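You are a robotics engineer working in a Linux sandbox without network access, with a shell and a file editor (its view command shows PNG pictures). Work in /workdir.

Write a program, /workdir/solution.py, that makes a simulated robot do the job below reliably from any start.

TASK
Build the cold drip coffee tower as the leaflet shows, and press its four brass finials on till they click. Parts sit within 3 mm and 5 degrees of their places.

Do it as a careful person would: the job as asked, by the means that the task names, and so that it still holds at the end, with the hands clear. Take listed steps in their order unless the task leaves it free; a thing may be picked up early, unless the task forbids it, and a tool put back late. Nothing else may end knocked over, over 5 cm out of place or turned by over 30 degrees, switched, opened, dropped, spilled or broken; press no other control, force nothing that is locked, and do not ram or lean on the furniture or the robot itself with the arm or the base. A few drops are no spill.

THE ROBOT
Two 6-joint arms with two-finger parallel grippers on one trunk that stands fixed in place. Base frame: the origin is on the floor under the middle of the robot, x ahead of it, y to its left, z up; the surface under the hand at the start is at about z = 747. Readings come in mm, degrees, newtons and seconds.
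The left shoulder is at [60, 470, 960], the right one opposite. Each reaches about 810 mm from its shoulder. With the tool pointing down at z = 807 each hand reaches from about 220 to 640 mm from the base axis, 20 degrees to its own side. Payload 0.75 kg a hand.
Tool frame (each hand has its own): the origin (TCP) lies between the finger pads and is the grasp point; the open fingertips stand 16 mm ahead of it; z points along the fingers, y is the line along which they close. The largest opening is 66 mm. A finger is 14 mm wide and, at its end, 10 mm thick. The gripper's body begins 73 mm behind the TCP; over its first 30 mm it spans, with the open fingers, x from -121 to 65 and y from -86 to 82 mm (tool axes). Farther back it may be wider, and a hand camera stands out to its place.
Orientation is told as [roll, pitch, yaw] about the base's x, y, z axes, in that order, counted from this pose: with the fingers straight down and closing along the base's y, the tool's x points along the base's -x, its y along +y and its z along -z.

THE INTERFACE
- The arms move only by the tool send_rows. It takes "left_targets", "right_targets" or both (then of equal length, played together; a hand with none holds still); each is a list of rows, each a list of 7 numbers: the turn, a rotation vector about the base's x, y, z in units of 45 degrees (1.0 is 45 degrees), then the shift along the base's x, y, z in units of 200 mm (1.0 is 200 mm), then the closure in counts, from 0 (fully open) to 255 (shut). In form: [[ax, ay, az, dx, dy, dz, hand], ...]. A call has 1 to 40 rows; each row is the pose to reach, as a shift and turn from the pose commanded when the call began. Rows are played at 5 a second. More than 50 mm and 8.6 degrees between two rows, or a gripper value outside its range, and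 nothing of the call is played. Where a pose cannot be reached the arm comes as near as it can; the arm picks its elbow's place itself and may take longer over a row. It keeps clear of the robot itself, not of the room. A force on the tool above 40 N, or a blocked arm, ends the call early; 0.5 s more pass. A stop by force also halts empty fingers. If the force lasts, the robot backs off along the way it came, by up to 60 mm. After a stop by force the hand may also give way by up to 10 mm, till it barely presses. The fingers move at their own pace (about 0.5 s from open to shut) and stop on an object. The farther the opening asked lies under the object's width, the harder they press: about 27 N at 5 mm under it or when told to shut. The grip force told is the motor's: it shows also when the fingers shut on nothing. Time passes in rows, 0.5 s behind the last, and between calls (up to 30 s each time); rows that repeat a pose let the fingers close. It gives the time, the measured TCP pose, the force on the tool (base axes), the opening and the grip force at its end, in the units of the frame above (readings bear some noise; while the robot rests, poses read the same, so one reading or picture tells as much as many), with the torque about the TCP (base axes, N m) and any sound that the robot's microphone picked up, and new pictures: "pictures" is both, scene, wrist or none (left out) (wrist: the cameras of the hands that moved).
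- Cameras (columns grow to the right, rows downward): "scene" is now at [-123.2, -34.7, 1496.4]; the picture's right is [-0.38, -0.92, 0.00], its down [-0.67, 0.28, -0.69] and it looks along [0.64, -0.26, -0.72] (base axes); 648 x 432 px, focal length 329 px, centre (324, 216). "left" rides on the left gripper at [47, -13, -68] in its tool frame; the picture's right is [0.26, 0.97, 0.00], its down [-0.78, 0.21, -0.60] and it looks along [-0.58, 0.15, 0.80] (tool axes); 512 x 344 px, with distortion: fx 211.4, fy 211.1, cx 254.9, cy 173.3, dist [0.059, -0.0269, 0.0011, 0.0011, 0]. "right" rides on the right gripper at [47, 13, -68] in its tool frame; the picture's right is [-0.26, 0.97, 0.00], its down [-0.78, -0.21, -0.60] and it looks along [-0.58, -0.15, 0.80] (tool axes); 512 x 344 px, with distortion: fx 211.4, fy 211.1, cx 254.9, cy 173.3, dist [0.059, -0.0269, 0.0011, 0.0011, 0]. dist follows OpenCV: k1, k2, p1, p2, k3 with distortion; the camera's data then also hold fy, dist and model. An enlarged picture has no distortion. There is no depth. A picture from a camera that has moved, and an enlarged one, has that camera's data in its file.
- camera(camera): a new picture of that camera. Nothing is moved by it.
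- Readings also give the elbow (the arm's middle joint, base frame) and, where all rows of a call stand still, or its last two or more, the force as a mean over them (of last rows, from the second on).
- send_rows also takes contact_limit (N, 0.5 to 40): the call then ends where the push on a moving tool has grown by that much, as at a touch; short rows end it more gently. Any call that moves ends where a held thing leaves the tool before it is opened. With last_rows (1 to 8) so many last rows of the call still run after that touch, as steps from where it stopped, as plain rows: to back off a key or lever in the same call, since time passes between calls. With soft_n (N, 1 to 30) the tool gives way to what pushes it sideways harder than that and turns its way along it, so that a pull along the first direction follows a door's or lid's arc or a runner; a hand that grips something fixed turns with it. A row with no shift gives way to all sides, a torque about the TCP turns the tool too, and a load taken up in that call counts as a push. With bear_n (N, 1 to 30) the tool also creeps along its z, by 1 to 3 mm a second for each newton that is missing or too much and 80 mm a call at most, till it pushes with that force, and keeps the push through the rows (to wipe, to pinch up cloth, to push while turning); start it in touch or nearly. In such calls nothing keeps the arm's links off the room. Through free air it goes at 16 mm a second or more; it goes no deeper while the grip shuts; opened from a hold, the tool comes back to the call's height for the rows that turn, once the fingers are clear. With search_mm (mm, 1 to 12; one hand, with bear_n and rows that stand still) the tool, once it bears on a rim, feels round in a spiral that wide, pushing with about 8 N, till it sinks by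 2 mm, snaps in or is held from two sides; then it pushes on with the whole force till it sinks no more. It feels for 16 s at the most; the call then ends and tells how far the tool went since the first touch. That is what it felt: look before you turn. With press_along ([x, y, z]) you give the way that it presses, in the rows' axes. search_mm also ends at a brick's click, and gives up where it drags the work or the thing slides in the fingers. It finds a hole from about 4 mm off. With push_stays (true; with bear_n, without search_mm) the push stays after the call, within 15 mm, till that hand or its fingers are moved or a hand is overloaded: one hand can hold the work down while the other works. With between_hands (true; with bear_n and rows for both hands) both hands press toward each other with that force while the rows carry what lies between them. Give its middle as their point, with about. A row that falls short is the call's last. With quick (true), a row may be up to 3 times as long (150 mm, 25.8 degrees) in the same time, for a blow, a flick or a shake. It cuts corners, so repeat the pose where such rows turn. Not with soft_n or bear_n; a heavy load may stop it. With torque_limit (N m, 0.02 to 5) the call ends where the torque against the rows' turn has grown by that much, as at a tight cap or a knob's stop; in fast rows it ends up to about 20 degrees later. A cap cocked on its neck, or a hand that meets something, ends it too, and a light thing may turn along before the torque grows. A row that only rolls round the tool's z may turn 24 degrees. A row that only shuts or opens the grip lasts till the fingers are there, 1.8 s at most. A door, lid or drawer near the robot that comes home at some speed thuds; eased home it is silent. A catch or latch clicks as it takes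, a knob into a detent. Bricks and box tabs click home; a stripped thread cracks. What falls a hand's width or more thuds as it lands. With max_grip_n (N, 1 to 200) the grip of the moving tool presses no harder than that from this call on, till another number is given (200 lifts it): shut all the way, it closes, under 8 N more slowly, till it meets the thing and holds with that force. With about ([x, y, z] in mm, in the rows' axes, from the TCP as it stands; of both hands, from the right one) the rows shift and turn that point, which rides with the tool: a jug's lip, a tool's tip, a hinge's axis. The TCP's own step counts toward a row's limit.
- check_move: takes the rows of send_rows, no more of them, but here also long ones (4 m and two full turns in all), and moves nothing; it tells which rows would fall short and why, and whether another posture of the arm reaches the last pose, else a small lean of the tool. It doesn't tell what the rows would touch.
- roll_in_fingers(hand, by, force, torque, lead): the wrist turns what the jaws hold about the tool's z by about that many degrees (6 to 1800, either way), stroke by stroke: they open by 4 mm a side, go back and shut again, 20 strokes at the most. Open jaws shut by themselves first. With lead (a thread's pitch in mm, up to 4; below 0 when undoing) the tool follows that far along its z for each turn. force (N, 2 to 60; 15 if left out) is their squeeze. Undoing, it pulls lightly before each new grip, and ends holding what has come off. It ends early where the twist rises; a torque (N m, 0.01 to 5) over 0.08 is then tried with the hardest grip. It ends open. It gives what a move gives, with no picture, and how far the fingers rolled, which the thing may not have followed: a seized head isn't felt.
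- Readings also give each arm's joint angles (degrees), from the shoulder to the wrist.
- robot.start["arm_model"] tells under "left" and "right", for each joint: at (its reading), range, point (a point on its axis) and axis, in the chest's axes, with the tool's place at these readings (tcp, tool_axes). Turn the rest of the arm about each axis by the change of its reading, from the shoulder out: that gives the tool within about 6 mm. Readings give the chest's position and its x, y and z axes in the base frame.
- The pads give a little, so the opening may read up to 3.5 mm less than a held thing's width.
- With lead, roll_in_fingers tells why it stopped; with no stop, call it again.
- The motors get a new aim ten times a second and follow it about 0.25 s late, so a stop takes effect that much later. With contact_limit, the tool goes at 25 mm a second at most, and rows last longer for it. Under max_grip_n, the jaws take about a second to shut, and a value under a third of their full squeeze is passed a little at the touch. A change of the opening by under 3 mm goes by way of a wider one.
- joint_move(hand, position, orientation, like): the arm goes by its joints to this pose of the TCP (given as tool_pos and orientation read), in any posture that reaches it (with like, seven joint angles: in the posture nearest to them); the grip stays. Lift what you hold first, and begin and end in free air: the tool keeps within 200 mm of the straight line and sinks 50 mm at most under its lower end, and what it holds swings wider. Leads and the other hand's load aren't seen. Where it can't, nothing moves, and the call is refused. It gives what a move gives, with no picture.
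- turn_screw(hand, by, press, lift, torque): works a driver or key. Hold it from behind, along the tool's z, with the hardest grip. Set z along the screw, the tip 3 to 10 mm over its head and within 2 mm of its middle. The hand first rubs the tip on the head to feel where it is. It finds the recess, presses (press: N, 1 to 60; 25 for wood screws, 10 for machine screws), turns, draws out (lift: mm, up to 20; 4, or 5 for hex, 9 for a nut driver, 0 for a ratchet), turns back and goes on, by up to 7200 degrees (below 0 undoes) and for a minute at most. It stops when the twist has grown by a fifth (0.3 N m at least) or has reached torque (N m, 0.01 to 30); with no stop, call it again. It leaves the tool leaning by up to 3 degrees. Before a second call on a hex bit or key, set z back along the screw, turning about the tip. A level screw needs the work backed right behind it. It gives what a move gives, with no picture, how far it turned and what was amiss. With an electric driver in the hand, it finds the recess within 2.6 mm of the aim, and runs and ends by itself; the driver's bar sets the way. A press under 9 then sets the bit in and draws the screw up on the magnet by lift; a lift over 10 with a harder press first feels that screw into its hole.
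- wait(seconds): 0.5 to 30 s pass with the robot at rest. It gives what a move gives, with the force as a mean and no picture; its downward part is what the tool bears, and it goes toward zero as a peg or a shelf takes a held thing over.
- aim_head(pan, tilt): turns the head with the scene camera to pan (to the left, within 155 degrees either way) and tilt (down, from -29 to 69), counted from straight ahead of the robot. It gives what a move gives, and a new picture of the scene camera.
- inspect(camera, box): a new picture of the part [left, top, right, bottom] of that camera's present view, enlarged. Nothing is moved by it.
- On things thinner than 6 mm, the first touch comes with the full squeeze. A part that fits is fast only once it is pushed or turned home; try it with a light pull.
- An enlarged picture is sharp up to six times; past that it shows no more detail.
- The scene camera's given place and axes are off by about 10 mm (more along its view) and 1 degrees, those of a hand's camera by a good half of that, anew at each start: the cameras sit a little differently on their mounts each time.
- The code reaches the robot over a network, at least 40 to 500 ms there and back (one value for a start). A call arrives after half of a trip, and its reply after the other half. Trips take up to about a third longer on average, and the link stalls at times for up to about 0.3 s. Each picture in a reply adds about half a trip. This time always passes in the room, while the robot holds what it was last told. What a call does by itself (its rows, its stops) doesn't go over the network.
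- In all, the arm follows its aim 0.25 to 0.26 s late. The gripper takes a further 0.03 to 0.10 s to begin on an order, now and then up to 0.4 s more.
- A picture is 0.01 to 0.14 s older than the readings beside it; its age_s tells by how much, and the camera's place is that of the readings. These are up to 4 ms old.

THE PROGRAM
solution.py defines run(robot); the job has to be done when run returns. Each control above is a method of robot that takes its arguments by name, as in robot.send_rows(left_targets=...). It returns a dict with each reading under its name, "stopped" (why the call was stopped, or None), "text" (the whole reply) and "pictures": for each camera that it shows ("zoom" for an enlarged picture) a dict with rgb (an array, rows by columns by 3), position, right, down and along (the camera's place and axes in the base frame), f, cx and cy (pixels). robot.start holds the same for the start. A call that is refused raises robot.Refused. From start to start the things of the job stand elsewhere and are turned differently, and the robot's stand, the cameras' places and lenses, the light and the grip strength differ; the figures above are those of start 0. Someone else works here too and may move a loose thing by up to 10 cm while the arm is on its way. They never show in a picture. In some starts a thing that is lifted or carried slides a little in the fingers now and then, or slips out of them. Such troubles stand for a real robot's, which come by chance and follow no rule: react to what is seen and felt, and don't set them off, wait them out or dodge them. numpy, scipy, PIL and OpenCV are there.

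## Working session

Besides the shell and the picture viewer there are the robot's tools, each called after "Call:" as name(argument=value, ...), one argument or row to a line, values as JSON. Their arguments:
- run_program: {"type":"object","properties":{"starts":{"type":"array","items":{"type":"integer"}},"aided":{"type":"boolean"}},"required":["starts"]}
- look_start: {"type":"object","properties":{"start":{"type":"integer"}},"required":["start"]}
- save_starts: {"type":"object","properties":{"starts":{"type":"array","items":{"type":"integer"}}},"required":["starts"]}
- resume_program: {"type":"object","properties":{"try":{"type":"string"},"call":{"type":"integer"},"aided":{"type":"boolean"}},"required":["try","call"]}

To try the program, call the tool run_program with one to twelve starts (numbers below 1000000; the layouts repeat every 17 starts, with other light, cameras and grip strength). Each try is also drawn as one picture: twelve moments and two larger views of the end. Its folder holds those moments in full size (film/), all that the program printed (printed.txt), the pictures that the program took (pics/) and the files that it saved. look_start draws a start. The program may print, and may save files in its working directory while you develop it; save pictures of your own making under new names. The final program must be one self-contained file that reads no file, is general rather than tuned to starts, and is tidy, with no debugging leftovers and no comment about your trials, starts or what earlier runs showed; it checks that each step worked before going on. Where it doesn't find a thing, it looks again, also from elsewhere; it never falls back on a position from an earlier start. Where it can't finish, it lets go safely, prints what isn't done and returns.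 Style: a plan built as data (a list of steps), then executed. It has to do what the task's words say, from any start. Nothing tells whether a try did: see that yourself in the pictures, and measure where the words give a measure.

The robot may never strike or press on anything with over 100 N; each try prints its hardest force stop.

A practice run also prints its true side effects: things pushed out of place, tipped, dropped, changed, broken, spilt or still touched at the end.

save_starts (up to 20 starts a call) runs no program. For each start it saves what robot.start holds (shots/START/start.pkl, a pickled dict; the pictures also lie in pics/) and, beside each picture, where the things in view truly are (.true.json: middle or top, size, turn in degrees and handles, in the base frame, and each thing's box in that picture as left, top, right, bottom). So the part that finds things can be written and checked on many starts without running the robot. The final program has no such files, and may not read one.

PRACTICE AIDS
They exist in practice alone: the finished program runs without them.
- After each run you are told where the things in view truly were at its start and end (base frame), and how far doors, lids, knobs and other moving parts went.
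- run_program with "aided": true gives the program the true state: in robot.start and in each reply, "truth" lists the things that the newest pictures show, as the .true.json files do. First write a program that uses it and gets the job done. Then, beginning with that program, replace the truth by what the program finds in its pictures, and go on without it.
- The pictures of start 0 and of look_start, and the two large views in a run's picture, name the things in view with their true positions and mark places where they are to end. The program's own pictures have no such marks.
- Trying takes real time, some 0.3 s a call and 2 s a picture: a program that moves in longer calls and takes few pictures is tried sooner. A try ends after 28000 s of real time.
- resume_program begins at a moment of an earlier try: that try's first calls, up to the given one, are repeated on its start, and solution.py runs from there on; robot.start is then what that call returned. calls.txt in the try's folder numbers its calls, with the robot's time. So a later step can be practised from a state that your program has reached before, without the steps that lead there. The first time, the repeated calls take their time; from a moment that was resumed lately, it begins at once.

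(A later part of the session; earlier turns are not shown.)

```bash
cd /workdir; cat src/30_view.py src/35_arm.py src/40_belief.py
```

```text
# ---------------------------------------------------------------- pictures

Outline = namedtuple("Outline", "points pixels normals contrast")
Placed = namedtuple("Placed", "solids pose")
CONTRAST_WEIGHTS = np.array([0.5, 1.0, 1.0])


def log_colours(rgb):
    logs = np.log(rgb + np.float32(12))
    return np.stack([logs.mean(-1), logs[..., 0] - logs[..., 1], logs[..., 1] - logs[..., 2]], -1)


def sample(image, pixels):
    flat = pixels.reshape(len(pixels), -1, 2).astype(np.float32)
    values = cv2.remap(image, flat, None, cv2.INTER_LINEAR, borderMode=cv2.BORDER_REPLICATE)
    return values.reshape(pixels.shape[:-1] + image.shape[2:])


def cast(scene, eye, rays):
    """Distance, owner and expected colour of what each ray meets first."""
    depth = np.where(rays[:, 2] < 0, (TABLE - eye[2]) / np.minimum(rays[:, 2], -1e-6), 1e6)
    ground = eye + depth[:, None] * rays
    on_table = (abs(ground[:, 0] - 520) < 270) & (abs(ground[:, 1]) < 700)
    material, facing, owner = on_table.astype(int), np.ones(len(rays)), np.full(len(rays), -1)
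    for number, (solids, frame) in enumerate(scene):
        local_eye, local_rays = carry(inverse(frame), eye), rays @ frame[:3, :3]
        for solid in solids:
            middle = solid.corners.mean(0)
            towards = middle - local_eye
            near = towards @ towards - (local_rays @ towards) ** 2 < length(solid.corners - middle).max() ** 2
            if near.any():
                reach, up = solid.hit(local_eye, local_rays[near])
                first = reach < depth[near]
                which = np.flatnonzero(near)[first]
                depth[which], facing[which] = reach[first], up[first]
                material[which], owner[which] = solid.material, number
    facing = np.maximum(facing, 0)[:, None]
    return depth, owner, PALETTE[material, 0] * facing + PALETTE[material, 1] * (1 - facing)


class View:
    """A picture with its lens, and the pose (right, down, along) that the robot gave for it."""

    def __init__(self, camera, picture):
        self.camera = camera
        self.given = pose(picture["position"], Rotation.from_matrix(
            np.transpose([picture["right"], picture["down"], picture["along"]])).as_matrix())
        self.focal = np.array([picture["f"], picture.get("fy", picture["f"])])
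        self.centre = np.array([picture["cx"], picture["cy"]]) - 0.5
        self.distortion = picture.get("dist")
        self.rgb = cv2.GaussianBlur(picture["rgb"].astype(np.float32), (0, 0), 0.6)
        self.size = np.array(self.rgb.shape[1::-1])
        self.blurred = {}

    def project(self, frame, points):
        local = carry(inverse(frame), points)
        flat = local[..., :2] / np.maximum(local[..., 2:], 1e-3)
        if self.distortion is not None:
            k1, k2, p1, p2 = self.distortion[:4]
            x, y = flat[..., 0], flat[..., 1]
            square = np.minimum(x * x + y * y, 2.6)
            scale = 1 + k1 * square + k2 * square ** 2 + 2 * (p1 * np.clip(y, -2, 2) + p2 * np.clip(x, -2, 2))
            flat = np.stack([x * scale + p2 * square, y * scale + p1 * square], -1)
        return flat * self.focal + self.centre

    def shows(self, pixels, margin=3):
        return ((pixels > margin) & (pixels < self.size - 1 - margin)).all(-1)

    def colours(self, blur):
        if blur not in self.blurred:
            self.blurred[blur] = cv2.GaussianBlur(log_colours(self.rgb), (0, 0), blur)
        return self.blurred[blur]

    def outlines(self, frame, scene, numbers, spacing=5.0):
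        """For some things of a scene: the edges that should show, with the change of colour across each."""
        eye, parts = frame[:3, 3], []
        for number in numbers:
            solids, place = scene[number]
            step = spacing * length(place[:3, 3] - eye) / self.focal[0]
            for solid in solids:
                for points, directions in solid.edges(carry(inverse(place), eye), step):
                    parts.append((carry(place, points), directions @ place[:3, :3].T, np.full(len(points), number)))
        if not parts:
            return {}
        points, directions, owners = map(np.concatenate, zip(*parts))
        pixels = self.project(frame, points)
        inside = self.shows(pixels) & ((points - eye) @ frame[:3, 2] > 15)
        points, directions, owners, pixels = points[inside], directions[inside], owners[inside], pixels[inside]
        distance, rays = length(points - eye), unit(points - eye)
        across = unit(np.cross(rays, directions)) * 1.2 / self.focal[0]
        normals = unit(self.project(frame, points + 0.01 * directions) - pixels)[:, ::-1] * (1, -1)
        aside = self.project(frame, eye + 100 * (rays + across)) - pixels
        normals *= np.sign((normals * aside).sum(1))[:, None]
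        depth, owner, colour = (values.reshape(2, len(points), *values.shape[1:]) for values in
                                cast(scene, eye, unit(np.vstack([rays - across, rays + across]))))
        pixel = distance / self.focal[0]
        slack = np.where(owner == owners, 1.5 + 3 * pixel + np.sqrt(40 * pixel) * (owner[0] != owner[1]), 1 + 3 * pixel)
        contrast = colour[1] - colour[0]
        good = ((depth > distance - slack).all(0) & (owner == owners).any(0)
                & (length(contrast * CONTRAST_WEIGHTS) > 0.1))
        found = {number: good & (owners == number) for number in numbers}
        return {number: Outline(points[mine], pixels[mine], normals[mine], contrast[mine])
                for number, mine in found.items() if mine.sum() >= 5}

    def agreement(self, outline, pixels, blur):
        """From 0 to 1: how well the picture shows an outline at each of several placings (pixels) of it."""
        colours, aside = self.colours(blur), outline.normals * 1.5 * blur
        change = (sample(colours, pixels + aside) - sample(colours, pixels - aside)) * CONTRAST_WEIGHTS
        return (likeness(change, outline.contrast * CONTRAST_WEIGHTS) * self.shows(pixels, 0)).mean(-1)

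    def edge_offsets(self, outline, reach):
        """How far along its normal each edge of an outline truly lies, and how sure that is."""
        steps = np.arange(-reach - 2, reach + 2.1, 0.5)
        across = outline.pixels[:, None] + outline.normals[:, None] * steps[:, None]
        along = (outline.normals[:, ::-1] * (1, -1))[:, None]
        profile = sum(sample(self.rgb, across + k * along) for k in (-1, 0, 1)) / 3
        slope = length(profile[:, 4:-2] - profile[:, 2:-4])
        colours = log_colours(profile)
        change = (colours[:, 7:-1] - colours[:, 1:-7]) * CONTRAST_WEIGHTS
        peak = (slope[:, 1:-1] >= slope[:, 2:]) & (slope[:, 1:-1] > slope[:, :-2])
        merit = peak * np.maximum(likeness(change, (outline.contrast * CONTRAST_WEIGHTS)[:, None]), 0)
        steps = steps[4:-4]
        rows, best = np.arange(len(merit)), (merit * np.exp(-(steps / reach) ** 2)).argmax(1)
        before, at, after = (slope[rows, best + k] for k in range(3))
        fraction = np.clip((before - after) / np.minimum(before - 2 * at + after, -1e-6), -1, 1)
        return steps[best] + 0.25 * fraction, merit[rows, best]


def likeness(change, expected):
    """Near 1 where a change of colour points the expected way and is at least half as large."""
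    along = (change * expected).sum(-1) / length(expected)
    return np.clip(along / (0.5 * length(expected)), -0.3, 1) * np.abs(along) / (length(change) + 1e-6)


# ---------------------------------------------------------------- the arms' geometry

SHOULDERS = {"left": np.array([60.0, 470, 960]), "right": np.array([60.0, -470, 960])}
JOINT_AXES = np.array([Z, Y, Y, X, Y, X])
LINKS = np.array([(0, 0, 0), (59.55, 0, 300), (200, 0, 0), (100, 0, 0), (70, 0, 0), (129.7, 0, 0)])
JOINT_RANGE = np.array([(-170, 170), (-100, 68), (20, 174), (-170, 170), (-100, 120), (-170, 170)])
TOOL_DOWN = np.diag([-1.0, 1, -1])
FLANGE = rotation(-90 * Y) @ TOOL_DOWN
UPPER_ARM, FOREARM, WRIST_TO_TOOL = length(LINKS[1]), 300.0, 199.7
ELBOW_OFFSET = np.degrees(np.arctan2(LINKS[1, 0], LINKS[1, 2]))


def linkage(hand, joints):
    """The tool's pose, and each joint's place and axis."""
    turn, place, places, axes = np.eye(3), SHOULDERS[hand], [], []
    for axis, angle, link in zip(JOINT_AXES, joints - (0, 0, 90, 0, 0, 0), LINKS):
        turn = turn @ rotation(axis * angle)
        places.append(place)
        axes.append(turn @ axis)
        place = place + turn @ link
    return pose(place, turn @ FLANGE), np.array(places), np.array(axes)


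def jacobian(hand, joints):
    """The tool's shift and turn for each degree of each joint."""
    tool, places, axes = linkage(hand, joints)
    return np.hstack([np.radians(np.cross(axes, tool[:3, 3] - places)), axes]).T


def joints_for(hand, tool):
    """The elbow-up joint angles for a pose of the tool, or None if it is out of reach."""
    wrist = carry(tool, -WRIST_TO_TOOL * Z) - SHOULDERS[hand]
    span = length(wrist)
    if not 100 < span < UPPER_ARM + FOREARM:
        return None
    lift = np.degrees(np.arccos((UPPER_ARM ** 2 + span ** 2 - FOREARM ** 2) / (2 * UPPER_ARM * span)))
    bend = np.degrees(np.arccos((UPPER_ARM ** 2 + FOREARM ** 2 - span ** 2) / (2 * UPPER_ARM * FOREARM)))
    waist, elbow = bearing(wrist), 180 - bend + ELBOW_OFFSET
    shoulder = 90 - bearing((length(wrist[:2]), wrist[2])) - lift - ELBOW_OFFSET
    rest = (rotation(waist * Z) @ rotation((shoulder + elbow - 90) * Y)).T @ tool[:3, :3] @ FLANGE.T
    side = 1 if rest[2, 0] < 0 else -1
    return np.array([waist, shoulder, elbow, bearing(side * np.array([-rest[2, 0], rest[1, 0]])),
                     side * np.degrees(np.arccos(np.clip(rest[0, 0], -1, 1))),
                     bearing(side * np.array([rest[0, 2], rest[0, 1]]))])


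def attitude(heading, tilt):
    """The tool leaning out from straight down toward a heading, with its fingers closing level."""
    return rotation(heading * Z) @ rotation(-tilt * Y) @ TOOL_DOWN


# ---------------------------------------------------------------- what is believed about the world

class Belief:
    """One joint Gaussian over the small corrections of all cameras, arms and things."""

    def __init__(self):
        self.mean, self.covariance = np.zeros(0), np.zeros((0, 0))

    def add(self, spread):
        own = len(self.mean) + np.arange(len(spread))
        self.mean, self.covariance = np.pad(self.mean, (0, len(own))), np.pad(self.covariance, (0, len(own)))
        self.loosen(own, spread)
        return own

    def loosen(self, own, spread):
        self.covariance[own, own] += np.square(spread)

    def fade(self, own, share, spread):
        """Keeps only a share of what is known about some corrections, whose natural spread is given."""
        self.mean[own] *= share
        self.covariance[own] *= share
        self.covariance[:, own] *= share
        self.loosen(own, np.sqrt(1 - share ** 2) * np.asarray(spread))

    def slopes(self, body, other):
        """How the pose of a body, as seen from another and in its own axes, changes with the corrections."""
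        def relative(values):
            return inverse(other.pose(values)) @ body.pose(values)

        back, slopes = inverse(relative(self.mean)), np.zeros((6, len(self.mean)))
        for index in set(body.corrections) | set(other.corrections):
            values = self.mean.copy()
            values[index] += 1e-3
            change = back @ relative(values)
            slopes[:, index] = np.r_[change[:3, 3], np.degrees(change[[2, 0, 1], [1, 2, 0]])] / 1e-3
        return slopes

    def learn(self, slopes, spread, information, pull):
        gain = self.covariance @ slopes.T @ np.linalg.inv(np.eye(6) + information @ spread)
        self.mean = self.mean + gain @ pull
        self.covariance = self.covariance - gain @ information @ slopes @ self.covariance
        self.covariance = (self.covariance + self.covariance.T) / 2


class Body:
    """Something whose pose, counted from a parent (or the room), is known up to a small correction."""

    def __init__(self, belief, local, spread, parent=None):
        self.belief, self.local, self.parent = belief, local, parent
        self.own = belief.add(spread)

    @property
    def corrections(self):
        return [*self.own, *(self.parent.corrections if self.parent else ())]

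    def pose(self, values=None):
        values = self.belief.mean if values is None else values
        local = self.local @ pose(*values[self.own].reshape(2, 3))
        return self.parent.pose(values) @ local if self.parent else local

    def put(self, local, spread, parent=None):
        self.local, self.parent = local, parent
        self.belief.fade(self.own, 0, spread)


class Thing(Body):
    def __init__(self, belief, kind, local, spread, parent=None):
        super().__init__(belief, local, spread, parent)
        self.kind, self.solids = kind, SHAPES[kind]


def displaced(view, frame, place, points, offsets):
    """The pixels of a thing's points for each of some small shifts and turns in its own axes."""
    local = carry(inverse(place), points)
    local = local + offsets[:, None, :3] + np.cross(np.radians(offsets[:, None, 3:]), local)
    return view.project(inverse(place) @ frame, local)


def pixel_slopes(view, frame, place, outline):
    return np.moveaxis(displaced(view, frame, place, outline.points, np.eye(6) / 100) - outline.pixels, 0, -1) * 100


def rough_match(view, frame, place, outline, spread, random):
    """The most likely offset of a thing, by drawing offsets within their spread from coarse to fine."""
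    outline = Outline(*(values[::1 + len(values) // 70] for values in outline))
    slopes, root = pixel_slopes(view, frame, place, outline), np.linalg.cholesky(spread)
    _, gains, axes = np.linalg.svd(slopes.reshape(-1, 6) @ root / np.sqrt(len(slopes)), full_matrices=False)
    if gains[0] < 0.8:
        return np.zeros(6)
    best, width = np.zeros((1, 6)), np.full(6, 1.5)
    for blur in [blur for blur in (8, 4, 2, 1) if blur == 1 or blur < gains[0] / 2]:
        for _ in range(2):
            count = int(np.clip(60 * np.prod(np.maximum(gains * width / blur, 1)), 150, 3000))
            draws = np.vstack([best, best[random.integers(len(best), size=count)]
                               + random.normal(size=(count, 6)) * width * (gains > 0.3 * blur)])
            pixels = displaced(view, frame, place, outline.points, draws @ axes @ root.T)
            merit = view.agreement(outline, pixels, blur) - 0.006 * (draws ** 2).sum(1)
            best, width = draws[np.argsort(-merit)[:12]], np.minimum(width, 1.3 * blur / gains)
    return root @ axes.T @ best[0]


def match(view, frame, scene, number, spread, random):
    """Fits one thing of a scene to a picture. Gives the quality, information and pull, or None if it is hidden."""
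    solids, start = scene[number]
    scene, offset = list(scene), np.zeros(6)
    for reach in (None, 3.5, 2.0):
        place = start @ pose(*offset.reshape(2, 3))
        scene[number] = Placed(solids, place)
        outline = view.outlines(frame, scene, [number]).get(number)
        if outline is None or len(outline.points) < 8:
            return None
        if reach is None:
            offset = rough_match(view, frame, place, outline, spread, random)
            continue
        slopes = np.einsum("nk,nki->ni", outline.normals, pixel_slopes(view, frame, place, outline))
        gaps, sureness = view.edge_offsets(outline, reach)
        noise = np.hypot(0.35, 0.12 * view.focal[0] / length(outline.points - frame[:3, 3]))
        gaps, misfit = gaps + slopes @ offset, gaps
        for tolerance in (reach, 0.5 * reach, 0.3 * reach):
            weights = sureness / (1 + (misfit / np.maximum(tolerance, noise)) ** 2) ** 2
            weights = weights / noise ** 2 * min(1.0, 40 / len(weights))
            information, pull = slopes.T @ (slopes * weights[:, None]), slopes.T @ (weights * gaps)
            offset = spread @ np.linalg.solve(np.eye(6) + information @ spread, pull)
            misfit = gaps - slopes @ offset
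    return (sureness * np.exp(-0.5 * (misfit / (0.4 + noise)) ** 2)).mean(), information, pull
```

```bash
cd /workdir; cat src/45_find.py src/50_hand.py src/60_world.py
```

```text
# ---------------------------------------------------------------- finding things

TABLE_HUE = np.array([-0.14, 0.10])
Find = namedtuple("Find", "merit pose")


def members(kind, place):
    return [(name, place @ pose(at)) for name, at in GROUPS.get(kind, [(kind, (0, 0, 0))])]


def scan(view, frame, scene, kind, place, offsets, blur):
    """How well a picture shows a thing or group at each offset from a place."""
    group = [Placed(SHAPES[name], at) for name, at in members(kind, place)]
    outlines = view.outlines(frame, scene + group, range(len(scene), len(scene) + len(group)), 3 + 2 * blur)
    if not outlines:
        return np.zeros(len(offsets))
    outline = Outline(*(np.concatenate(values) for values in zip(*outlines.values())))
    outline = Outline(*(values[::1 + int(len(values) * blur / 250)] for values in outline))
    return view.agreement(outline, displaced(view, frame, place, outline.points, offsets), blur)


def hue_fit(view, frame, scene, kind, place, random):
    """How well the colours inside a thing's outline suit it, and the share of it that shows."""
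    group = [Placed(SHAPES[name], at) for name, at in members(kind, place)]
    corners = np.vstack([carry(inverse(place) @ at, solid.corners) for solids, at in group for solid in solids])
    points = carry(place, random.uniform(corners.min(0), corners.max(0), (300, 3)))
    rays, pixels = unit(points - frame[:3, 3]), view.project(frame, points)
    _, owner, colour = cast(scene + group, frame[:3, 3], rays)
    shown = (owner >= len(scene)) & view.shows(pixels)
    if not shown.any():
        return 0.0, 0.0
    misfit = length(sample(view.colours(1), pixels[shown])[:, 1:] - TABLE_HUE - colour[shown, 1:])
    allowed = 0.06 + 0.25 * length(colour[shown, 1:])
    return np.exp(-0.5 * (misfit / allowed) ** 2).mean(), shown.sum() / (cast(group, frame[:3, 3], rays)[1] >= 0).sum()


def search(view, frame, scene, kind, area, turns, random, height=TABLE, count=8):
    """The best places for a thing within an area (x from, x to, y from, y to) and among some turns."""
    distance = length(frame[:3, 3] - (np.mean(area[:2]), np.mean(area[2:]), height))
    size = max(length(solid.corners[:, :2]).max() for solid in SHAPES[kind])
    blur = int(np.clip(2 ** np.round(np.log2(size * view.focal[0] / distance / 15)), 2, 8))
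    step, cell, gap = 1.5 * blur * distance / view.focal[0], distance / 7, min(size, 40)
    offsets = grid(*[np.arange(-cell / 2, cell / 2, step)] * 2, *[[0]] * 4)
    finds = []
    for x, y in grid(*(np.arange(low + cell / 2, high + cell / 2, cell) for low, high in (area[:2], area[2:]))):
        for turn in turns:
            place = pose((x, y, height), turn)
            local = np.hstack([offsets[:, :3] @ place[:3, :3], offsets[:, 3:]])
            merits = scan(view, frame, [], kind, place, local, blur)
            for _ in range(5):
                best = merits.argmax()
                finds.append(Find(merits[best], shifted(place, offsets[best, :3])))
                merits[length(offsets - offsets[best]) < gap] = -1
    results = []
    for _, place in distinct(finds, gap)[:count]:
        for level in (blur, blur / 2, blur / 4, 1):
            span = np.linspace(-1, 1, 7) * step * level / blur
            near = grid(span, span, [0], [0], [0], 1.5 * np.degrees(span / size) if len(turns) > 1 else [0])
            merits = scan(view, frame, scene, kind, place, np.hstack([near[:, :3] @ place[:3, :3],
                                                                      near[:, 3:] @ place[:3, :3]]), max(level, 1))
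            place = moved(place, near[merits.argmax()])
        fit, shown = hue_fit(view, frame, scene, kind, place, random)
        results.append(Find(merits.max() * np.sqrt(fit * min(1, 1.5 * shown)), place))
    return distinct(results, gap)


def distinct(finds, gap):
    kept = []
    for find in sorted(finds, key=lambda find: -find.merit)[:200]:
        if all(length(find.pose[:3, 3] - other.pose[:3, 3]) > gap for other in kept):
            kept.append(find)
    return kept


def stitched(overview, tiles, boxes):
    """One picture from four enlarged quarters, each brought to the brightness of the overview."""
    parts = [tile["rgb"] * np.float32(overview["rgb"][top:bottom, left:right].mean() / tile["rgb"].mean())
             for tile, (left, top, right, bottom) in zip(tiles, boxes)]
    return {**tiles[0], "rgb": np.vstack([np.hstack(parts[:2]), np.hstack(parts[2:])])}


# ---------------------------------------------------------------- moving a hand

ARM_SPREAD = [1.0, 0.4, 0.4, 2.8, 2.0, 3.0, 5.0, 4.0, 2.0]
WOBBLE = [0.35, 0.35, 0.35, 0.08, 0.08, 0.08]
STIFFNESS = np.radians([55.0, 110, 210, 10, 37, 10])
SAG = np.array([0, -1.2, -0.55, 0, -0.1, 0])
FRICTION = np.array([0.11, 1.0, 0.36, 0.12, 0.17, 0.12])
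FINE_STRIDE, FULL_OPENING = 8.0, 66.0


class Setback(Exception):
    """A step did not go as planned."""


class Hand:
    """An arm as the belief sees it (joint offsets, a shifted shoulder, a local wobble), and how to steer it."""

    def __init__(self, name, world):
        self.name, self.world, self.belief = name, world, world.belief
        self.own = self.belief.add(ARM_SPREAD + WOBBLE)
        self.corrections = list(self.own)
        self.joints = None
        self.read(world.robot.start)
        self.command = linkage(name, self.joints)[0]
        self.closure, self.held, self.housing = 0, None, housing(name)
        self.sag, self.friction, self.ways = SAG, FRICTION, np.zeros(6)

    def read(self, reply):
        joints = np.array(reply[self.name + "_joint angles"])[[0, 1, 3, 4, 5, 6]]
        joints = joints * ((-1, 1, 1, -1, 1, -1) if self.name == "left" else 1)
        turn = Rotation.from_euler("xyz", reply[self.name + "_orientation"], degrees=True).as_matrix() @ TOOL_DOWN
        gap = difference(pose(reply[self.name + "_tool_pos"], turn), linkage(self.name, joints)[0])
        slopes = jacobian(self.name, joints)
        joints = joints + np.linalg.solve(slopes.T @ slopes + 0.3 * np.eye(6), slopes.T @ gap)
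        if self.joints is not None:
            self.belief.fade(self.own[9:], np.exp(-length(joints - self.joints) / 25), WOBBLE)
        self.joints, self.opening = joints, reply[self.name + "_grip_width"]
        self.force = np.array(reply[self.name + "_contact_force"])

    @property
    def solids(self):
        return fingers(self.opening) + self.housing

    def pose(self, values=None, joints=None):
        values = (self.belief.mean if values is None else values)[self.own]
        tool = linkage(self.name, (self.joints if joints is None else joints) + values[:6])[0]
        return shifted(tool, values[6:9]) @ pose(values[9:12], values[12:])

    def joints_at(self, tool):
        """What the joints read when the tool truly has a pose; None if it can't have it."""
        values = self.belief.mean[self.own]
        joints = joints_for(self.name, shifted(tool @ inverse(pose(values[9:12], values[12:])), -values[6:9]))
        return None if joints is None else joints - values[:6]

    def load(self, joints):
        """The share of their usual sag and friction that the joints have in a posture."""
        reach = length((linkage(self.name, joints)[1][4] - SHOULDERS[self.name])[:2])
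        return np.array([1, 0.1 + reach / 470, 1, 1, 1, 1])

    def aim(self, joints, ways=0):
        """The joint command that ends at some joints, for joints going backward (-1), nowhere (0) or forward (1)."""
        return joints + (self.sag + self.friction * ways) * self.load(joints)

    def send(self, commands, stride=FINE_STRIDE, **options):
        """Plays joint commands in rows no longer than a stride; long rows scatter, so the last ones are held."""
        poses = [self.command]
        for command in commands:
            last, step = poses[-1], difference(linkage(self.name, command)[0], poses[-1])
            count = int(max(length(step[:3]) / stride, length(step[3:]) / 8)) + 1
            poses += [moved(last, step * (row + 1) / count) for row in range(count)]
        poses += poses[-1:] * 3
        for first in range(1, len(poses), 40):
            steps = [difference(goal, self.command) for goal in poses[first:first + 40]]
            reply = self.play(steps, **options)
            self.command = moved(self.command, steps[-1])
            if reply["stopped"]:
                self.command = linkage(self.name, self.aim(self.joints))[0]
                raise Setback(f"the {self.name} arm was stopped: {reply['stopped']}")
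        return reply

    def play(self, steps, **options):
        rows = [[*(step[3:] / 45).tolist(), *(step[:3] / 200).tolist(), self.closure] for step in steps]
        return self.world.call("send_rows", **{self.name + "_targets": rows}, **options)

    def follow(self, path, stride=FINE_STRIDE, free=True):
        """Goes through postures; in free air it learns the joints' sag and friction from where it ends."""
        leverage, anchor, commands = length(jacobian(self.name, path[-1]).T), self.joints, []
        self.ways = 0.5 * np.sign(self.ways)
        for joints in path:
            moving = abs(joints - anchor) * leverage > 0.25
            self.ways, anchor = np.where(moving, np.sign(joints - anchor), self.ways), np.where(moving, joints, anchor)
            commands.append(self.aim(joints, self.ways))
        self.send(commands, stride)
        if free:
            miss = np.clip(path[-1] - self.joints, -0.6, 0.6) / self.load(path[-1]) * (abs(self.ways) == 1)
            self.sag = self.sag + 0.45 * miss
            self.friction = np.clip(self.friction + 0.15 * miss * self.ways, 0.6 * FRICTION, 1.6 * FRICTION)

    def reach(self, tool):
        joints = self.joints_at(tool)
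        if joints is None:
            raise Setback(f"the {self.name} arm can't reach that far")
        return joints

    def glide(self, goal, speed=35, free=True):
        """Takes the tool straight to a pose, at a speed in mm a second."""
        start = self.pose()
        step = difference(goal, start)
        count = int(max(length(step[:3]), 4 * length(step[3:])) / speed * 5) + 1
        path = [self.reach(moved(start, step * (row + 1) / count)) for row in range(count)]
        self.follow(path, max(FINE_STRIDE, speed / 4), free)

    def slopes_at(self, point):
        """The shift of a point that rides with the tool, and the tool's turn, for each degree of each joint."""
        slopes = jacobian(self.name, self.joints)
        slopes[:3] += np.cross(np.radians(slopes[3:].T), point - self.pose()[:3, 3]).T
        return slopes

    def settle(self, goal, point=(0, 0, 0), across=0.5, upward=2.0, tries=5):
        """Nudges the tool till a point that rides with it is where it would be with the tool at a goal.

        The wrist makes up for small reversals of the shoulder and elbow, which their friction would spoil.
        """
        for _ in range(tries):
            miss = carry(goal, point) - carry(self.pose(), point)
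            if length(miss[:2]) < across and abs(miss[2]) < upward and length(difference(goal, self.pose())[3:]) < 1.2:
                return
            step, still = self.reach(goal) - self.joints, np.zeros(6, bool)
            slopes = self.slopes_at(carry(self.pose(), point)) / np.array([0.2, 0.2, upward, 0.8, 0.8, 0.8])[:, None]
            wanted = slopes @ step
            for _ in range(2):
                still |= (step * self.ways < 0) & (abs(step) < (0, 0.5, 0.6, 0, 0, 0))
                trial = np.linalg.lstsq(slopes * ~still, wanted, rcond=None)[0]
                step = trial if length(slopes @ trial - wanted) < 1 else step
            count = int(length(miss) / 5) + 1
            self.follow(list(self.joints + np.linspace(0, step, count + 1)[1:]))

    def press(self, force, point):
        """Bears straight down at a point that is in touch with something firm, by bending each joint as that needs."""
        drops = -self.slopes_at(point)[2]
        command = self.aim(self.joints, np.sign(drops) * (abs(drops) > 0.5)) + np.degrees(drops) * force / 1000 / STIFFNESS
        self.send([command])

    def relax(self):
        """Lets the arm stay where it is, pushing on nothing."""
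        self.ways = np.zeros(6)
        self.send([self.aim(self.joints)])

    def open_to(self, opening):
        self.closure = int(np.clip(round(255 * (1 - opening / FULL_OPENING)), 0, 255))
        return self.play([np.zeros(6)] * 3)

    def close_on(self, width):
        """Closes slowly till the fingers meet a part of about that width, then squeezes."""
        openings = [*np.arange(self.opening - 4, width - 6, -4), 0, 0, 0]
        rows = [[0] * 6 + [int(255 * (1 - opening / FULL_OPENING))] for opening in openings]
        self.closure = 255
        self.world.call("send_rows", **{self.name + "_targets": rows})

    def take(self, part):
        """From now on a part rides with the tool."""
        self.held = part
        part.put(inverse(self.pose()) @ part.pose(), [1.0, 1.0, 0.7, 1.5, 1.5, 1.5], self)

    def doubt_hold(self):
        self.belief.loosen(self.held.own, [1.0, 1.0, 1.5, 1.0, 1.0, 0.5])

    def jump(self, joints):
        """Goes by the joints through free air, which also makes the commanded pose known exactly."""
        command = linkage(self.name, self.aim(joints))[0]
        like = np.insert(joints * ((-1, 1, 1, -1, 1, -1) if self.name == "left" else 1), 2, 0)
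        self.world.call("joint_move", hand=self.name, position=command[:3, 3].tolist(), like=like.tolist(),
                        orientation=Rotation.from_matrix(command[:3, :3] @ TOOL_DOWN).as_euler("xyz", True).tolist())
        self.command = command


# ---------------------------------------------------------------- the robot in its room

HEAD_SPREAD = [10, 10, 15, 1.2, 1.2, 1.2]
MOUNT_SPREAD = [3.5, 3.5, 8, 0.5, 0.5, 0.5]
ON_TABLE = [25, 25, 0.3, 0.1, 0.1, 5]
IN_GROUP = [1.0, 1.0, 0.2, 0.4, 0.4, 1.5]
SEEN = 0.3
FOREARM_SHAPE = [Turned("black", (0, -15), (30, -15), (30, FOREARM + 30), (0, FOREARM + 30))]


def middle(thing):
    corners = np.vstack([solid.corners for solid in thing.solids])
    return carry(thing.pose(), (corners.min(0) + corners.max(0)) / 2)


class World:
    """The hands, the cameras and the things on the table, as far as they are known."""

    def __init__(self, robot):
        self.robot, self.belief, self.random = robot, Belief(), np.random.default_rng(0)
        self.hands = {name: Hand(name, self) for name in HANDS}
        self.lenses = {name: View(name, picture) for name, picture in robot.start["pictures"].items()}
        self.cameras = {name: Body(self.belief, inverse(hand.pose()) @ self.lenses[name].given, MOUNT_SPREAD, hand)
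                        for name, hand in self.hands.items()}
        self.cameras["scene"] = Body(self.belief, self.lenses["scene"].given, HEAD_SPREAD)
        self.things, self.clicks = [], 0

    def call(self, control, **arguments):
        try:
            reply = getattr(self.robot, control)(**arguments)
        except self.robot.Refused as refusal:
            raise Setback(f"{control} was refused: {refusal}") from None
        if "left_tool_pos" in reply:
            for hand in self.hands.values():
                hand.read(reply)
        self.clicks += "click" in reply["text"]
        return reply

    def all_of(self, kind):
        return [thing for thing in self.things if thing.kind == kind]

    def other(self, hand):
        return self.hands["left" if hand.name == "right" else "right"]

    def bodies(self):
        return [*self.things, *self.hands.values()]

    def scene(self, without=()):
        """All bodies but some, followed by the forearms."""
        placed = [Placed(body.solids, body.pose()) for body in self.bodies() if body not in without]
        for hand in self.hands.values():
            if hand not in without:
                elbow, _, wrist = linkage(hand.name, hand.joints)[1][2:5]
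                along = unit(elbow - wrist)
                across = unit(np.cross(Z, along))
                placed.append(Placed(FOREARM_SHAPE, pose(wrist, np.transpose([across, np.cross(along, across), along]))))
        return placed

    def aim_head(self, pan, tilt):
        picture = self.call("aim_head", pan=pan, tilt=tilt)["pictures"]["scene"]
        self.lenses["scene"] = View("scene", picture)
        self.cameras["scene"].local = self.lenses["scene"].given
        return picture

    def picture(self, camera, point=None, radius=0):
        """A new view; enlarged round a point, if one is given. None if that point is out of sight."""
        if point is None:
            return View(camera, self.call("camera", camera=camera)["pictures"][camera])
        lens, frame = self.lenses[camera], self.cameras[camera].pose()
        centre, depth = lens.project(frame, point), carry(inverse(frame), point)[2]
        if depth < 20 or not lens.shows(centre):
            return None
        half = np.clip(radius * lens.focal[1] / depth / lens.size[1], 1 / 12, 0.49) * lens.size
        centre = np.clip(centre, half, lens.size - half)
        box = np.round(np.r_[centre - half, centre + half]).astype(int).tolist()
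        return View(camera, self.call("inspect", camera=camera, box=box)["pictures"]["zoom"])

    def fit(self, view, body):
        """Learns from how a view shows a body. Gives the quality of the match, or None if it is hidden."""
        camera = self.cameras[view.camera]
        frame = camera.pose()
        if not view.shows(view.project(frame, middle(body)), -0.4 * view.size[0]):
            return None
        slopes = self.belief.slopes(body, camera)
        blur = np.hypot(0.1, 0.15 * length(body.pose()[:3, 3] - frame[:3, 3]) / view.focal[0])
        spread = slopes @ self.belief.covariance @ slopes.T + np.diag(np.square([blur] * 3 + [0.1] * 3))
        result = match(view, frame, self.scene(), self.bodies().index(body), spread, self.random)
        if result is None:
            return None
        if result[0] > SEEN:
            self.belief.learn(slopes, spread, *result[1:])
        return result[0]

    def look(self, camera, bodies, point=None, radius=0):
        """Takes a picture and fits some bodies to it, in their order. Gives the quality of each that is in sight."""
        view = self.picture(camera, point, radius)
        qualities = {body: self.fit(view, body) for body in bodies} if view else {}
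        return {body: quality for body, quality in qualities.items() if quality is not None}

    def near(self, point, radius):
        """The things round a point, the most telling ones first."""
        things = [thing for thing in self.things if thing.kind not in ("leaflet", "rails")
                  and length(middle(thing)[:2] - point[:2]) < radius]
        return sorted(things, key=lambda thing: -length(thing.solids[0].corners[:, :2]).max())

    def calibrate(self, hand):
        """Finds where a hand's camera sits, from its view of the fingers at several openings."""
        camera, shots = self.cameras[hand.name], []
        for opening in (8, 34, FULL_OPENING):
            hand.open_to(opening)
            shots.append((self.picture(hand.name), hand.opening))
        for blur, reach in ((3, 13), (1, 2.5)):
            span = np.linspace(-reach, reach, 15)
            offsets, frame = grid(span, span, 2 * span, [0], [0], [0]), camera.pose()
            merits = np.zeros(len(offsets))
            for view, opening in shots:
                outline = view.outlines(frame, [Placed(fingers(opening), hand.pose())], [0], 10)[0]
                merits += view.agreement(outline, displaced(view, frame, frame, outline.points, -offsets), blur)
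            self.belief.mean[camera.own[:3]] += offsets[merits.argmax(), :3]
        camera.put(camera.local @ pose(self.belief.mean[camera.own[:3]]), [1, 1, 2.5] + MOUNT_SPREAD[3:], hand)
        for view, hand.opening in shots:
            self.fit(view, hand)
```

```bash
cd /workdir; cat src/65_survey.py src/70_planner.py src/80_steps.py src/90_plan.py
```

```text
# ---------------------------------------------------------------- the survey of the table

WORKPLACE = (230, 800, -660, 600)
HEAD_AIM = (-6, 49)
FOUND = 0.42


def yaws(low, high, step):
    return [Z * yaw for yaw in range(low, high, step)]


# What to look for: kind, number, the turns that it may have, and where it may be.
KIT = [
    ("base", 1, yaws(0, 90, 10), WORKPLACE),
    ("stand", 1, yaws(-125, -54, 7), WORKPLACE),
    ("rails", 1, yaws(-125, -54, 7), WORKPLACE),
    ("rack", 1, yaws(-125, -54, 7), WORKPLACE),
    ("carafe", 1, [0 * Z], WORKPLACE),
    ("chamber", 1, [0 * Z], WORKPLACE),
    ("lid", 1, [0 * Z], WORKPLACE),
    ("filter", 1, [0 * Z], WORKPLACE),
    ("finial", 4, [0 * Z], WORKPLACE),
    ("leaflet", 1, yaws(-120, -59, 5), (580, 820, -150, 450)),
]


def panorama(world, pan, tilt):
    """A sharp view of the table from the head, put together from four enlargements."""
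    overview = world.aim_head(pan, tilt)
    step, (x, y) = round(overview["f"] * 0.24), world.lenses["scene"].size // 2
    boxes = [[int(x + 3 * step * (i - 1)), int(y + 2 * step * (j - 1)), int(x + 3 * step * i), int(y + 2 * step * j)]
             for j in (0, 1) for i in (0, 1)]
    tiles = [world.call("inspect", camera="scene", box=box)["pictures"]["zoom"] for box in boxes]
    return View("scene", stitched(overview, tiles, boxes))


def enter(world, view, kind, place):
    """Adds a thing that was found, with those laid out on it, and fits them to the view."""
    things = [Thing(world.belief, kind, place, ON_TABLE)]
    things += [Thing(world.belief, name, pose(at), IN_GROUP, things[0]) for name, at in GROUPS.get(kind, [])[1:]]
    world.things += things
    for thing in things[1:] + things[:1]:
        if thing.kind not in ("leaflet", "rails"):
            world.fit(view, thing)


def survey(world):
    """Finds the whole kit, turning the head further for what does not show at first."""
    for pan, tilt in (HEAD_AIM, (15, 50), (-25, 50), (-6, 42)):
        view = panorama(world, pan, tilt)
        for kind, count, turns, area in KIT:
            missing = count - len(world.all_of(kind))
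            if missing:
                finds = search(view, world.cameras["scene"].pose(), world.scene(), kind, area, turns, world.random,
                               count=8 + 3 * missing)
                for merit, place in finds[:missing]:
                    if merit > FOUND or kind == "leaflet":
                        enter(world, view, kind, place)
        lacking = [kind for kind, count, _, _ in KIT if len(world.all_of(kind)) < count]
        if not lacking:
            break
    return lacking
# ---------------------------------------------------------------- choosing grasps and paths

# A way to hold a part: its width there, the height on it that the fingertips reach down to, how far aside from
# its axis, how far ahead of the tool's point the fingers take it, and how little it is liked.
Grip = namedtuple("Grip", "width floor aside ahead cost")
GRIPS = {
    "carafe": [Grip(58, 20, 0, 6, 0), Grip(44, 56, 0, 12, 2)],
    "long pillar": [Grip(17, 68, 0, 6, 0), Grip(17, 81, 0, 8, 0.5), Grip(19, 97, 0, 10, 1.5)],
    "short pillar": [Grip(17, 36, 0, 6, 0), Grip(17, 44, 0, 9, 0.5), Grip(19, 57, 0, 10, 1.5)],
    "plate": [Grip(42, -3, side, 7, 0) for side in (-42, 42)],
    "chamber": [Grip(44, 59, 0, 9, 0), Grip(56, 47, 0, 12, 1.5)],
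    "filter": [Grip(12.6, 36, 0, 10, 0), Grip(12.6, 40, 0, 12, 1)],
    "finial": [Grip(17.4, 3, 0, 11, 0)],
    "jar": [Grip(58, 68, 0, 6, 0), Grip(58, 77, 0, 8, 0.5)],
    "lid": [Grip(22, 15.5, 0, 11, 0)],
    "needle": [Grip(17, 93, 0, 9, 0)],
}
PAD_X = 3.5
SPINS = [pose(turn=spin * Z) for spin in range(0, 360, 10)]
Stance = namedtuple("Stance", "cost frame joints jaw", defaults=[None] * 3)
Move = namedtuple("Move", "cost hand part grip grasp jaw seat")


def skin(solids, step):
    """Points spread over some solids."""
    points = []
    for solid in solids:
        if isinstance(solid, Turned):
            points += [edge for edge, _ in solid.edges(1e3 * X, step)]
        else:
            points += [np.linspace(a, b, int(length(a - b) / step) + 2) for a, b in itertools.combinations(solid.corners, 2)]
    points = np.vstack(points)
    return points[np.unique(np.round(points / step * 1.5), axis=0, return_index=True)[1]]


@functools.lru_cache(maxsize=None)
def gripper_skin(hand, opening):
    """Points on a gripper, and the room that each of them needs."""
    solids = fingers(opening)
    points = np.vstack([solids[0].corners, solids[2].corners, skin(solids, 8), skin(housing(hand), 18)])
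    return points, np.interp(points[:, 2], (-200, -66, -45, 0), (15, 7, 3, 0.7))


def room(points, scene):
    """How far each point is from the table and from all that stands in a scene, up to 60 mm."""
    gaps = np.minimum(points[:, 2] - TABLE, 60)
    for solids, frame in scene:
        local = carry(inverse(frame), points)
        low, high = local.min(0) - 60, local.max(0) + 60
        for solid in solids:
            least, most = solid.corners.min(0), solid.corners.max(0)
            if (least < high).all() and (most > low).all():
                near = ((local > least - 60) & (local < most + 60)).all(1)
                gaps[near] = np.minimum(gaps[near], solid.distance(local[near]))
    return gaps


def arm_points(hand, joints, points, needs):
    """Where some points of the tool and the forearm are in a posture, with the room that they need."""
    elbow, _, wrist = linkage(hand.name, joints)[1][2:5]
    return np.vstack([carry(hand.pose(joints=joints), points), np.linspace(elbow, wrist, 8)]), np.r_[needs, [34] * 8]


def grasp_of(grip, tilt):
    """The tool's pose in the frame of a part that it holds."""
    grasp = pose((0, grip.aside, 0), attitude(0, tilt)) @ pose((-PAD_X, 0, -grip.ahead))
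    return shifted(grasp, Z * (grip.floor - carry(grasp, fingers(0)[0].corners[:4])[:, 2].min()))


def strain(hand, joints):
    """How awkward a posture is: stretched out, twisted, or with a straight wrist."""
    if joints is None or (joints < JOINT_RANGE[:, 0] + 3).any() or (joints > JOINT_RANGE[:, 1] - 3).any():
        return np.inf
    bend, twist, pitch, roll = joints[2] - ELBOW_OFFSET, *np.abs(joints[3:])
    if bend < 10 or twist > 75 or pitch < 8:
        return np.inf
    return (22 / bend) ** 3 + (twist / 55) ** 4 + (16 / pitch) ** 3 + (roll / 120) ** 2


def within_reach(hand, tool):
    """A quick test that the wrist is near enough to the shoulder and the tool does not face backward."""
    wrist = tool[:3, 3] - WRIST_TO_TOOL * tool[:3, 2] - SHOULDERS[hand.name]
    return wrist @ wrist < 612 ** 2 and wrist[:2] @ (tool[:2, 2] - tool[:2, 0]) > 0


def stances(hand, kind, frame, grasp, rise):
    """The ways to have the tool at a part and to rise from there, over the part's like-looking turns."""
    found = []
    for spin in SPINS[::9 if kind == "plate" else 1]:
        spun = frame @ spin
        if not within_reach(hand, spun @ grasp):
            continue
        joints = hand.joints_at(spun @ grasp)
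        if strain(hand, joints) < np.inf:
            raised = hand.joints_at(shifted(spun @ grasp, rise * Z))
            if strain(hand, raised) < np.inf and raised[4] * joints[4] > 0:
                found.append(Stance(0.7 * strain(hand, joints) + 0.3 * strain(hand, raised), spun, joints))
    return sorted(found, key=lambda stance: stance.cost)


def roomiest(hand, options, grip, scene, bound=np.inf):
    """The best of some stances, with the opening for it, counting how near the gripper comes to anything."""
    best = Stance(bound)
    for gap, dislike in ((16, 0), (7, 1.5)):
        jaw = min(grip.width + gap, FULL_OPENING)
        points, needs = gripper_skin(hand.name, jaw)
        tips = np.r_[points[:, 2] > -20, [False] * 8]
        for stance in options:
            if stance.cost + dislike < best.cost:
                places, needed = arm_points(hand, stance.joints, points, needs)
                spare = room(places, scene) - needed
                cost = stance.cost + dislike + 2 * np.exp(-spare[tips].min() / 2) + 4 * np.exp(-spare[~tips].min() / 6)
                if spare.min() > 0 and cost < best.cost:
                    best = stance._replace(cost=cost, jaw=jaw)
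    return best


def plan_move(world, parts, seat_for, rise):
    """The best hand, part and grasp for taking one of some parts to the seat that suits that hand."""
    options, scene = [], world.scene(world.hands.values())
    kind = parts[0].kind
    for hand in world.hands.values():
        seat = seat_for(hand)
        for grip, tilt in itertools.product(GRIPS[kind], range(0, 80, 7)):
            grasp = grasp_of(grip, tilt)
            puts = stances(hand, kind, seat.pose(), grasp, rise)
            for part in parts if puts else ():
                picks = stances(hand, kind, part.pose(), grasp, 60)
                if picks:
                    liking = grip.cost + ((tilt - 20) / 35) ** 2
                    options.append((liking, picks, puts, Move(np.inf, hand, part, grip, grasp, None, seat)))
    best = Move(np.inf, *[None] * 6)
    for liking, picks, puts, move in sorted(options, key=lambda option: option[0] + option[1][0].cost + option[2][0].cost):
        pick = roomiest(move.hand, picks, move.grip, scene, best.cost - liking - puts[0].cost)
        if pick.frame is not None:
            after = world.scene([*world.hands.values(), move.part]) + [Placed(move.part.solids, move.seat.pose())]
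            put = roomiest(move.hand, puts, move.grip, after, best.cost - liking - pick.cost)
            if put.frame is not None:
                grasp = inverse(move.part.pose()) @ pick.frame @ move.grasp
                best = move._replace(cost=liking + pick.cost + put.cost, grasp=grasp, jaw=pick.jaw)
    return best if best.hand else None


def raised_to(hand, joints, level):
    """A posture with the tool lifted to a level, drawn toward the shoulder as far as that needs."""
    tool = hand.pose(joints=joints)
    inward = unit((SHOULDERS[hand.name] - tool[:3, 3]) * (1, 1, 0))
    for back in range(0, 200, 20):
        raised = hand.joints_at(shifted(tool, Z * max(level - tool[2, 3], 0) + inward * back))
        if raised is not None and raised[2] > ELBOW_OFFSET + 14 and raised[4] < JOINT_RANGE[4, 1]:
            return raised
    return joints


def route(world, hand, goal):
    """Postures that lead to a goal, only as high as is needed to pass everything with room to spare."""
    points, needs = gripper_skin(hand.name, round(hand.opening))
    if hand.held:
        load = carry(inverse(hand.pose()) @ hand.held.pose(), skin(hand.held.solids, 12))
        points, needs = np.vstack([points, load]), np.r_[needs, np.zeros(len(load))]
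    scene, best = world.scene([hand, hand.held]), (-np.inf, None)
    for level in (0, 880, 930, 980, 1030, 1080, 1140, 1200):
        corners = [hand.joints, raised_to(hand, hand.joints, level), raised_to(hand, goal, level), goal]
        path = [hand.joints]
        for start, end in zip(corners, corners[1:]):
            step = difference(linkage(hand.name, end)[0], linkage(hand.name, start)[0])
            count = max(length(step[:3]) / 30, length(step[3:]) / 7, np.abs(end - start).max() / 8)
            path += list(np.linspace(start, end, int(count + 0.95) + 1)[1:])
        places, needed = zip(*(arm_points(hand, joints, points, needs) for joints in path))
        spare = (room(np.vstack(places), scene).reshape(len(path), -1) - needed)[:, :-8].min(1)
        tools = np.array(places)[:, 0]
        wanted = np.minimum(spare[0] + 0.4 * length((tools - tools[0])[:, :2]), spare[-1] + 0.4 * length((tools - tools[-1])[:, :2]))
        best = max(best, ((spare - np.minimum(wanted, 22)).min(), path[1:] or [goal]), key=lambda option: option[0])
        if best[0] > -1.5:
            break
    before = best[1][-2] if len(best[1]) > 1 else hand.joints
    return best[1][:-1] + [before + share * (goal - before) for share in (0.55, 0.85, 1)]


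def travel(world, hand, tool):
    """Takes the tool through free air to a pose."""
    hand.follow(route(world, hand, hand.reach(tool)), 45)
# ---------------------------------------------------------------- picking and placing

SEATED = [0.5, 0.5, 0.3, 0.7, 0.7, 0.7]
IN_FINGERS = [1.5, 0.5, 1.5, 1.0, 3.0, 1.0]


class Seat:
    """Where a part belongs: on one support or across several, at a point of each."""

    def __init__(self, base, supports, point, sink=0.0):
        self.base, self.supports, self.point, self.sink = base, supports, point, sink

    def pose(self):
        points = np.array([carry(support.pose(), self.point) for support in self.supports])
        spokes = (points - points.mean(0)) @ self.base.pose()[:3, :3] @ (1, 1j, 0)
        yaw = np.angle(-(spokes ** 4).sum(), deg=True) / 4 if len(points) > 1 else 0
        return pose(points.mean(0) - self.sink * Z, self.base.pose()[:3, :3] @ rotation(yaw * Z))


def top_of(thing):
    return max(carry(thing.pose(), solid.corners)[:, 2].max() for solid in thing.solids)


def park(world, hand):
    travel(world, hand, pose((230, 1.06 * SHOULDERS[hand.name][1], 1030), TOOL_DOWN))


def watch(world, hand, height):
    """Puts an idle hand where it is out of the way and its camera has a side view of the tower."""
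    tower = world.all_of("base")[0].pose()[:3, 3]
    outward = unit((SHOULDERS[hand.name] - tower) * (1, 1, 0))
    tool = pose([*(tower + 300 * outward)[:2], max(height + 110, 950)], attitude(bearing(-outward), 42))
    if length(tool[:3, 3] - hand.pose()[:3, 3]) > 40:
        hand.follow(route(world, hand, joints_for(hand.name, tool)), 45)
    if hand.closure:
        hand.open_to(FULL_OPENING)


def look_round(world, hand, point, radius=200):
    """A wide look from a hand, which teaches both where its arm is and where the things are."""
    return world.look(hand.name, [hand, *world.near(point, radius)])


def learn_arms(world):
    """Looks at the kit from a few postures of each arm, since the joints' readings are off by degrees."""
    base = world.all_of("base")[0]
    for hand in world.hands.values():
        watch(world, hand, TABLE)
        world.calibrate(hand)
        world.look(hand.name, [base])
        for swing, tilt in ((0, 28), (25, 8), (-25, 40)):
            tool = hand.pose()
            heading = bearing(base.pose()[:3, 3] - SHOULDERS[hand.name])
            travel(world, hand, pose(tool[:3, 3], attitude(heading + swing, tilt)))
            look_round(world, hand, base.pose()[:3, 3], 330)


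def pick(world, move):
    hand, part = move.hand, move.part
    hand.open_to(move.jaw)

    def goal(above=0.0):
        return shifted(part.pose() @ move.grasp, above * Z)

    clear = top_of(part) - goal()[2, 3] + 20
    travel(world, hand, goal(clear + 25))
    if look_round(world, hand, middle(part)).get(part, 0) < SEEN:
        raise Setback(f"the {part.kind} is not where it was")
    hand.settle(goal(clear), across=1.0, upward=4)
    if world.look(hand.name, [hand, part]).get(part, 0) < SEEN:
        raise Setback(f"the {part.kind} is not where it was")
    hand.settle(goal(clear), across=1.0, upward=4)
    hand.glide(goal(4))
    world.look(hand.name, [hand, part])
    hand.settle(goal(), across=0.8, upward=0.8, tries=4)
    hand.relax()
    hand.close_on(move.grip.width)
    if abs(hand.opening - move.grip.width + 1.5) > 5:
        raise Setback(f"the fingers shut to {hand.opening} mm on the {part.kind}")
    hand.take(part)
    hand.glide(shifted(hand.pose(), 60 * Z), 35, False)
    world.look(hand.name, [part])


def look_at_seat(world, hand, seat):
    """Compares a held part with its seat, through the cameras of both hands and the head."""
    part = hand.held
    bodies = [seat.base, *world.near(seat.pose()[:3, 3], 130)]
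    bodies = [body for body in dict.fromkeys(bodies) if body is not part] + [part]
    point = (middle(part) + seat.pose()[:3, 3]) / 2
    radius = 35 + max(length(solid.corners - (inverse(part.pose()) @ np.r_[point, 1])[:3]).max() for solid in part.solids)
    views = [world.look(camera, bodies, point, radius) for camera in (world.other(hand).name, "scene")]
    return [seen.get(part, 0) for seen in views + [world.look(hand.name, bodies)]]


def place(world, move, entry):
    hand, part, seat = move.hand, move.part, move.seat
    scene = world.scene([*world.hands.values(), part]) + [Placed(part.solids, seat.pose())]
    options = stances(hand, part.kind, seat.pose(), inverse(part.pose()) @ hand.pose(), entry + 20)
    if not options:
        raise Setback(f"the {part.kind} lies badly in the fingers")
    stance = roomiest(hand, options, move.grip, scene)
    if stance.frame is None:
        stance = options[0]._replace(jaw=min(move.grip.width + 7, FULL_OPENING))
    spin = inverse(seat.pose()) @ stance.frame

    def goal(above=0.0):
        return shifted(seat.pose() @ spin, above * Z) @ inverse(part.pose()) @ hand.pose()

    def foot():
        return carry(inverse(hand.pose()), part.pose()[:3, 3])

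    travel(world, hand, goal(entry + 20))
    hand.doubt_hold()
    look_at_seat(world, hand, seat)
    hand.settle(goal(entry + 8), foot(), 1.0, 3.0)
    look_at_seat(world, hand, seat)
    hand.settle(goal(entry + 3.5), foot(), 0.5, 2.0)
    hand.glide(goal(-3), 15 + entry / 4, False)
    for _ in range(2):
        if (part.pose() - seat.pose())[2, 3] > 1:
            hand.glide(goal(-8), 25, False)
    if part.kind == "finial":
        clicks = world.clicks
        for force in (4, 8, 12, 16, 20, 25):
            hand.press(force, part.pose()[:3, 3])
            if world.clicks > clicks:
                break
    hand.relax()
    hand.doubt_hold()
    look_at_seat(world, hand, seat)
    hand.open_to(stance.jaw)
    hand.held = None
    part.put(inverse(seat.base.pose()) @ seat.pose() @ spin, SEATED, seat.base)
    hand.glide(shifted(hand.pose(), Z * (top_of(part) - hand.pose()[2, 3] + 40)))
    look_round(world, hand, middle(part), 130)
# ---------------------------------------------------------------- the plan

# A step of the leaflet: the part, what carries it (on each of them, or across them all), the point on that where
# it rests, how far below that point the part's own foot lies, and how far it slides in.
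Step = namedtuple("Step", "part count support points sink entry")
PLAN = [
    Step("carafe", 1, "base", [(0, 0, BASE_TOP)], 0, 4),
    Step("long pillar", 4, "base", [(*at, BASE_TOP) for at in PINS], 0, 15.2),
    Step("plate", 1, "long pillar", [(0, 0, LONG)], 0, 25.5),
    Step("chamber", 1, "plate", [(0, 0, PLATE)], 44.5, 44.5),
    Step("filter", 1, "chamber", [(0, 0, 21)], 0, 53),
    Step("short pillar", 4, "long pillar", [(0, 0, LONG + PLATE)], 0, 15.5),
    Step("plate", 1, "short pillar", [(0, 0, SHORT)], 0, 18.5),
    Step("finial", 4, "short pillar", [(0, 0, SHORT + PLATE)], 0, 8.5),
    Step("jar", 1, "plate", [(0, 0, PLATE)], 34, 34),
    Step("lid", 1, "jar", [(0, 0, 92)], 7, 7),
    Step("needle", 1, "lid", [(0, 0, 26)], 94.5, 94.5),
]


def seats_of(step, built):
    supports = [thing for thing in built if thing.kind == step.support]
    if step.part == "plate":
        return [Seat(built[0], supports, step.points[0])]
    supports = supports[-(step.count // len(step.points)):]
    return [Seat(built[0], [support], point, step.sink) for support in supports for point in step.points]


def run(robot):
    cv2.setNumThreads(1)
    world = World(robot)
    for hand in world.hands.values():
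        hand.glide(shifted(hand.pose(), Z * max(10, 1010 - hand.pose()[2, 3])), 150, False)
        hand.jump(joints_for(hand.name, pose((230, 1.06 * SHOULDERS[hand.name][1], 1030), TOOL_DOWN)))
    survey(world)
    learn_arms(world)
    built = world.all_of("base")
    for step in PLAN:
        seats = seats_of(step, built)
        while seats:
            parts = [thing for thing in world.all_of(step.part) if thing not in built]
            move = plan_move(world, parts, lambda hand: max(
                seats, key=lambda seat: length(seat.pose()[:3, 3] - SHOULDERS[hand.name])), step.entry + 20)
            watch(world, world.other(move.hand), move.seat.pose()[2, 3] + step.sink)
            pick(world, move)
            place(world, move, step.entry)
            built.append(move.part)
            seats.remove(move.seat)
```

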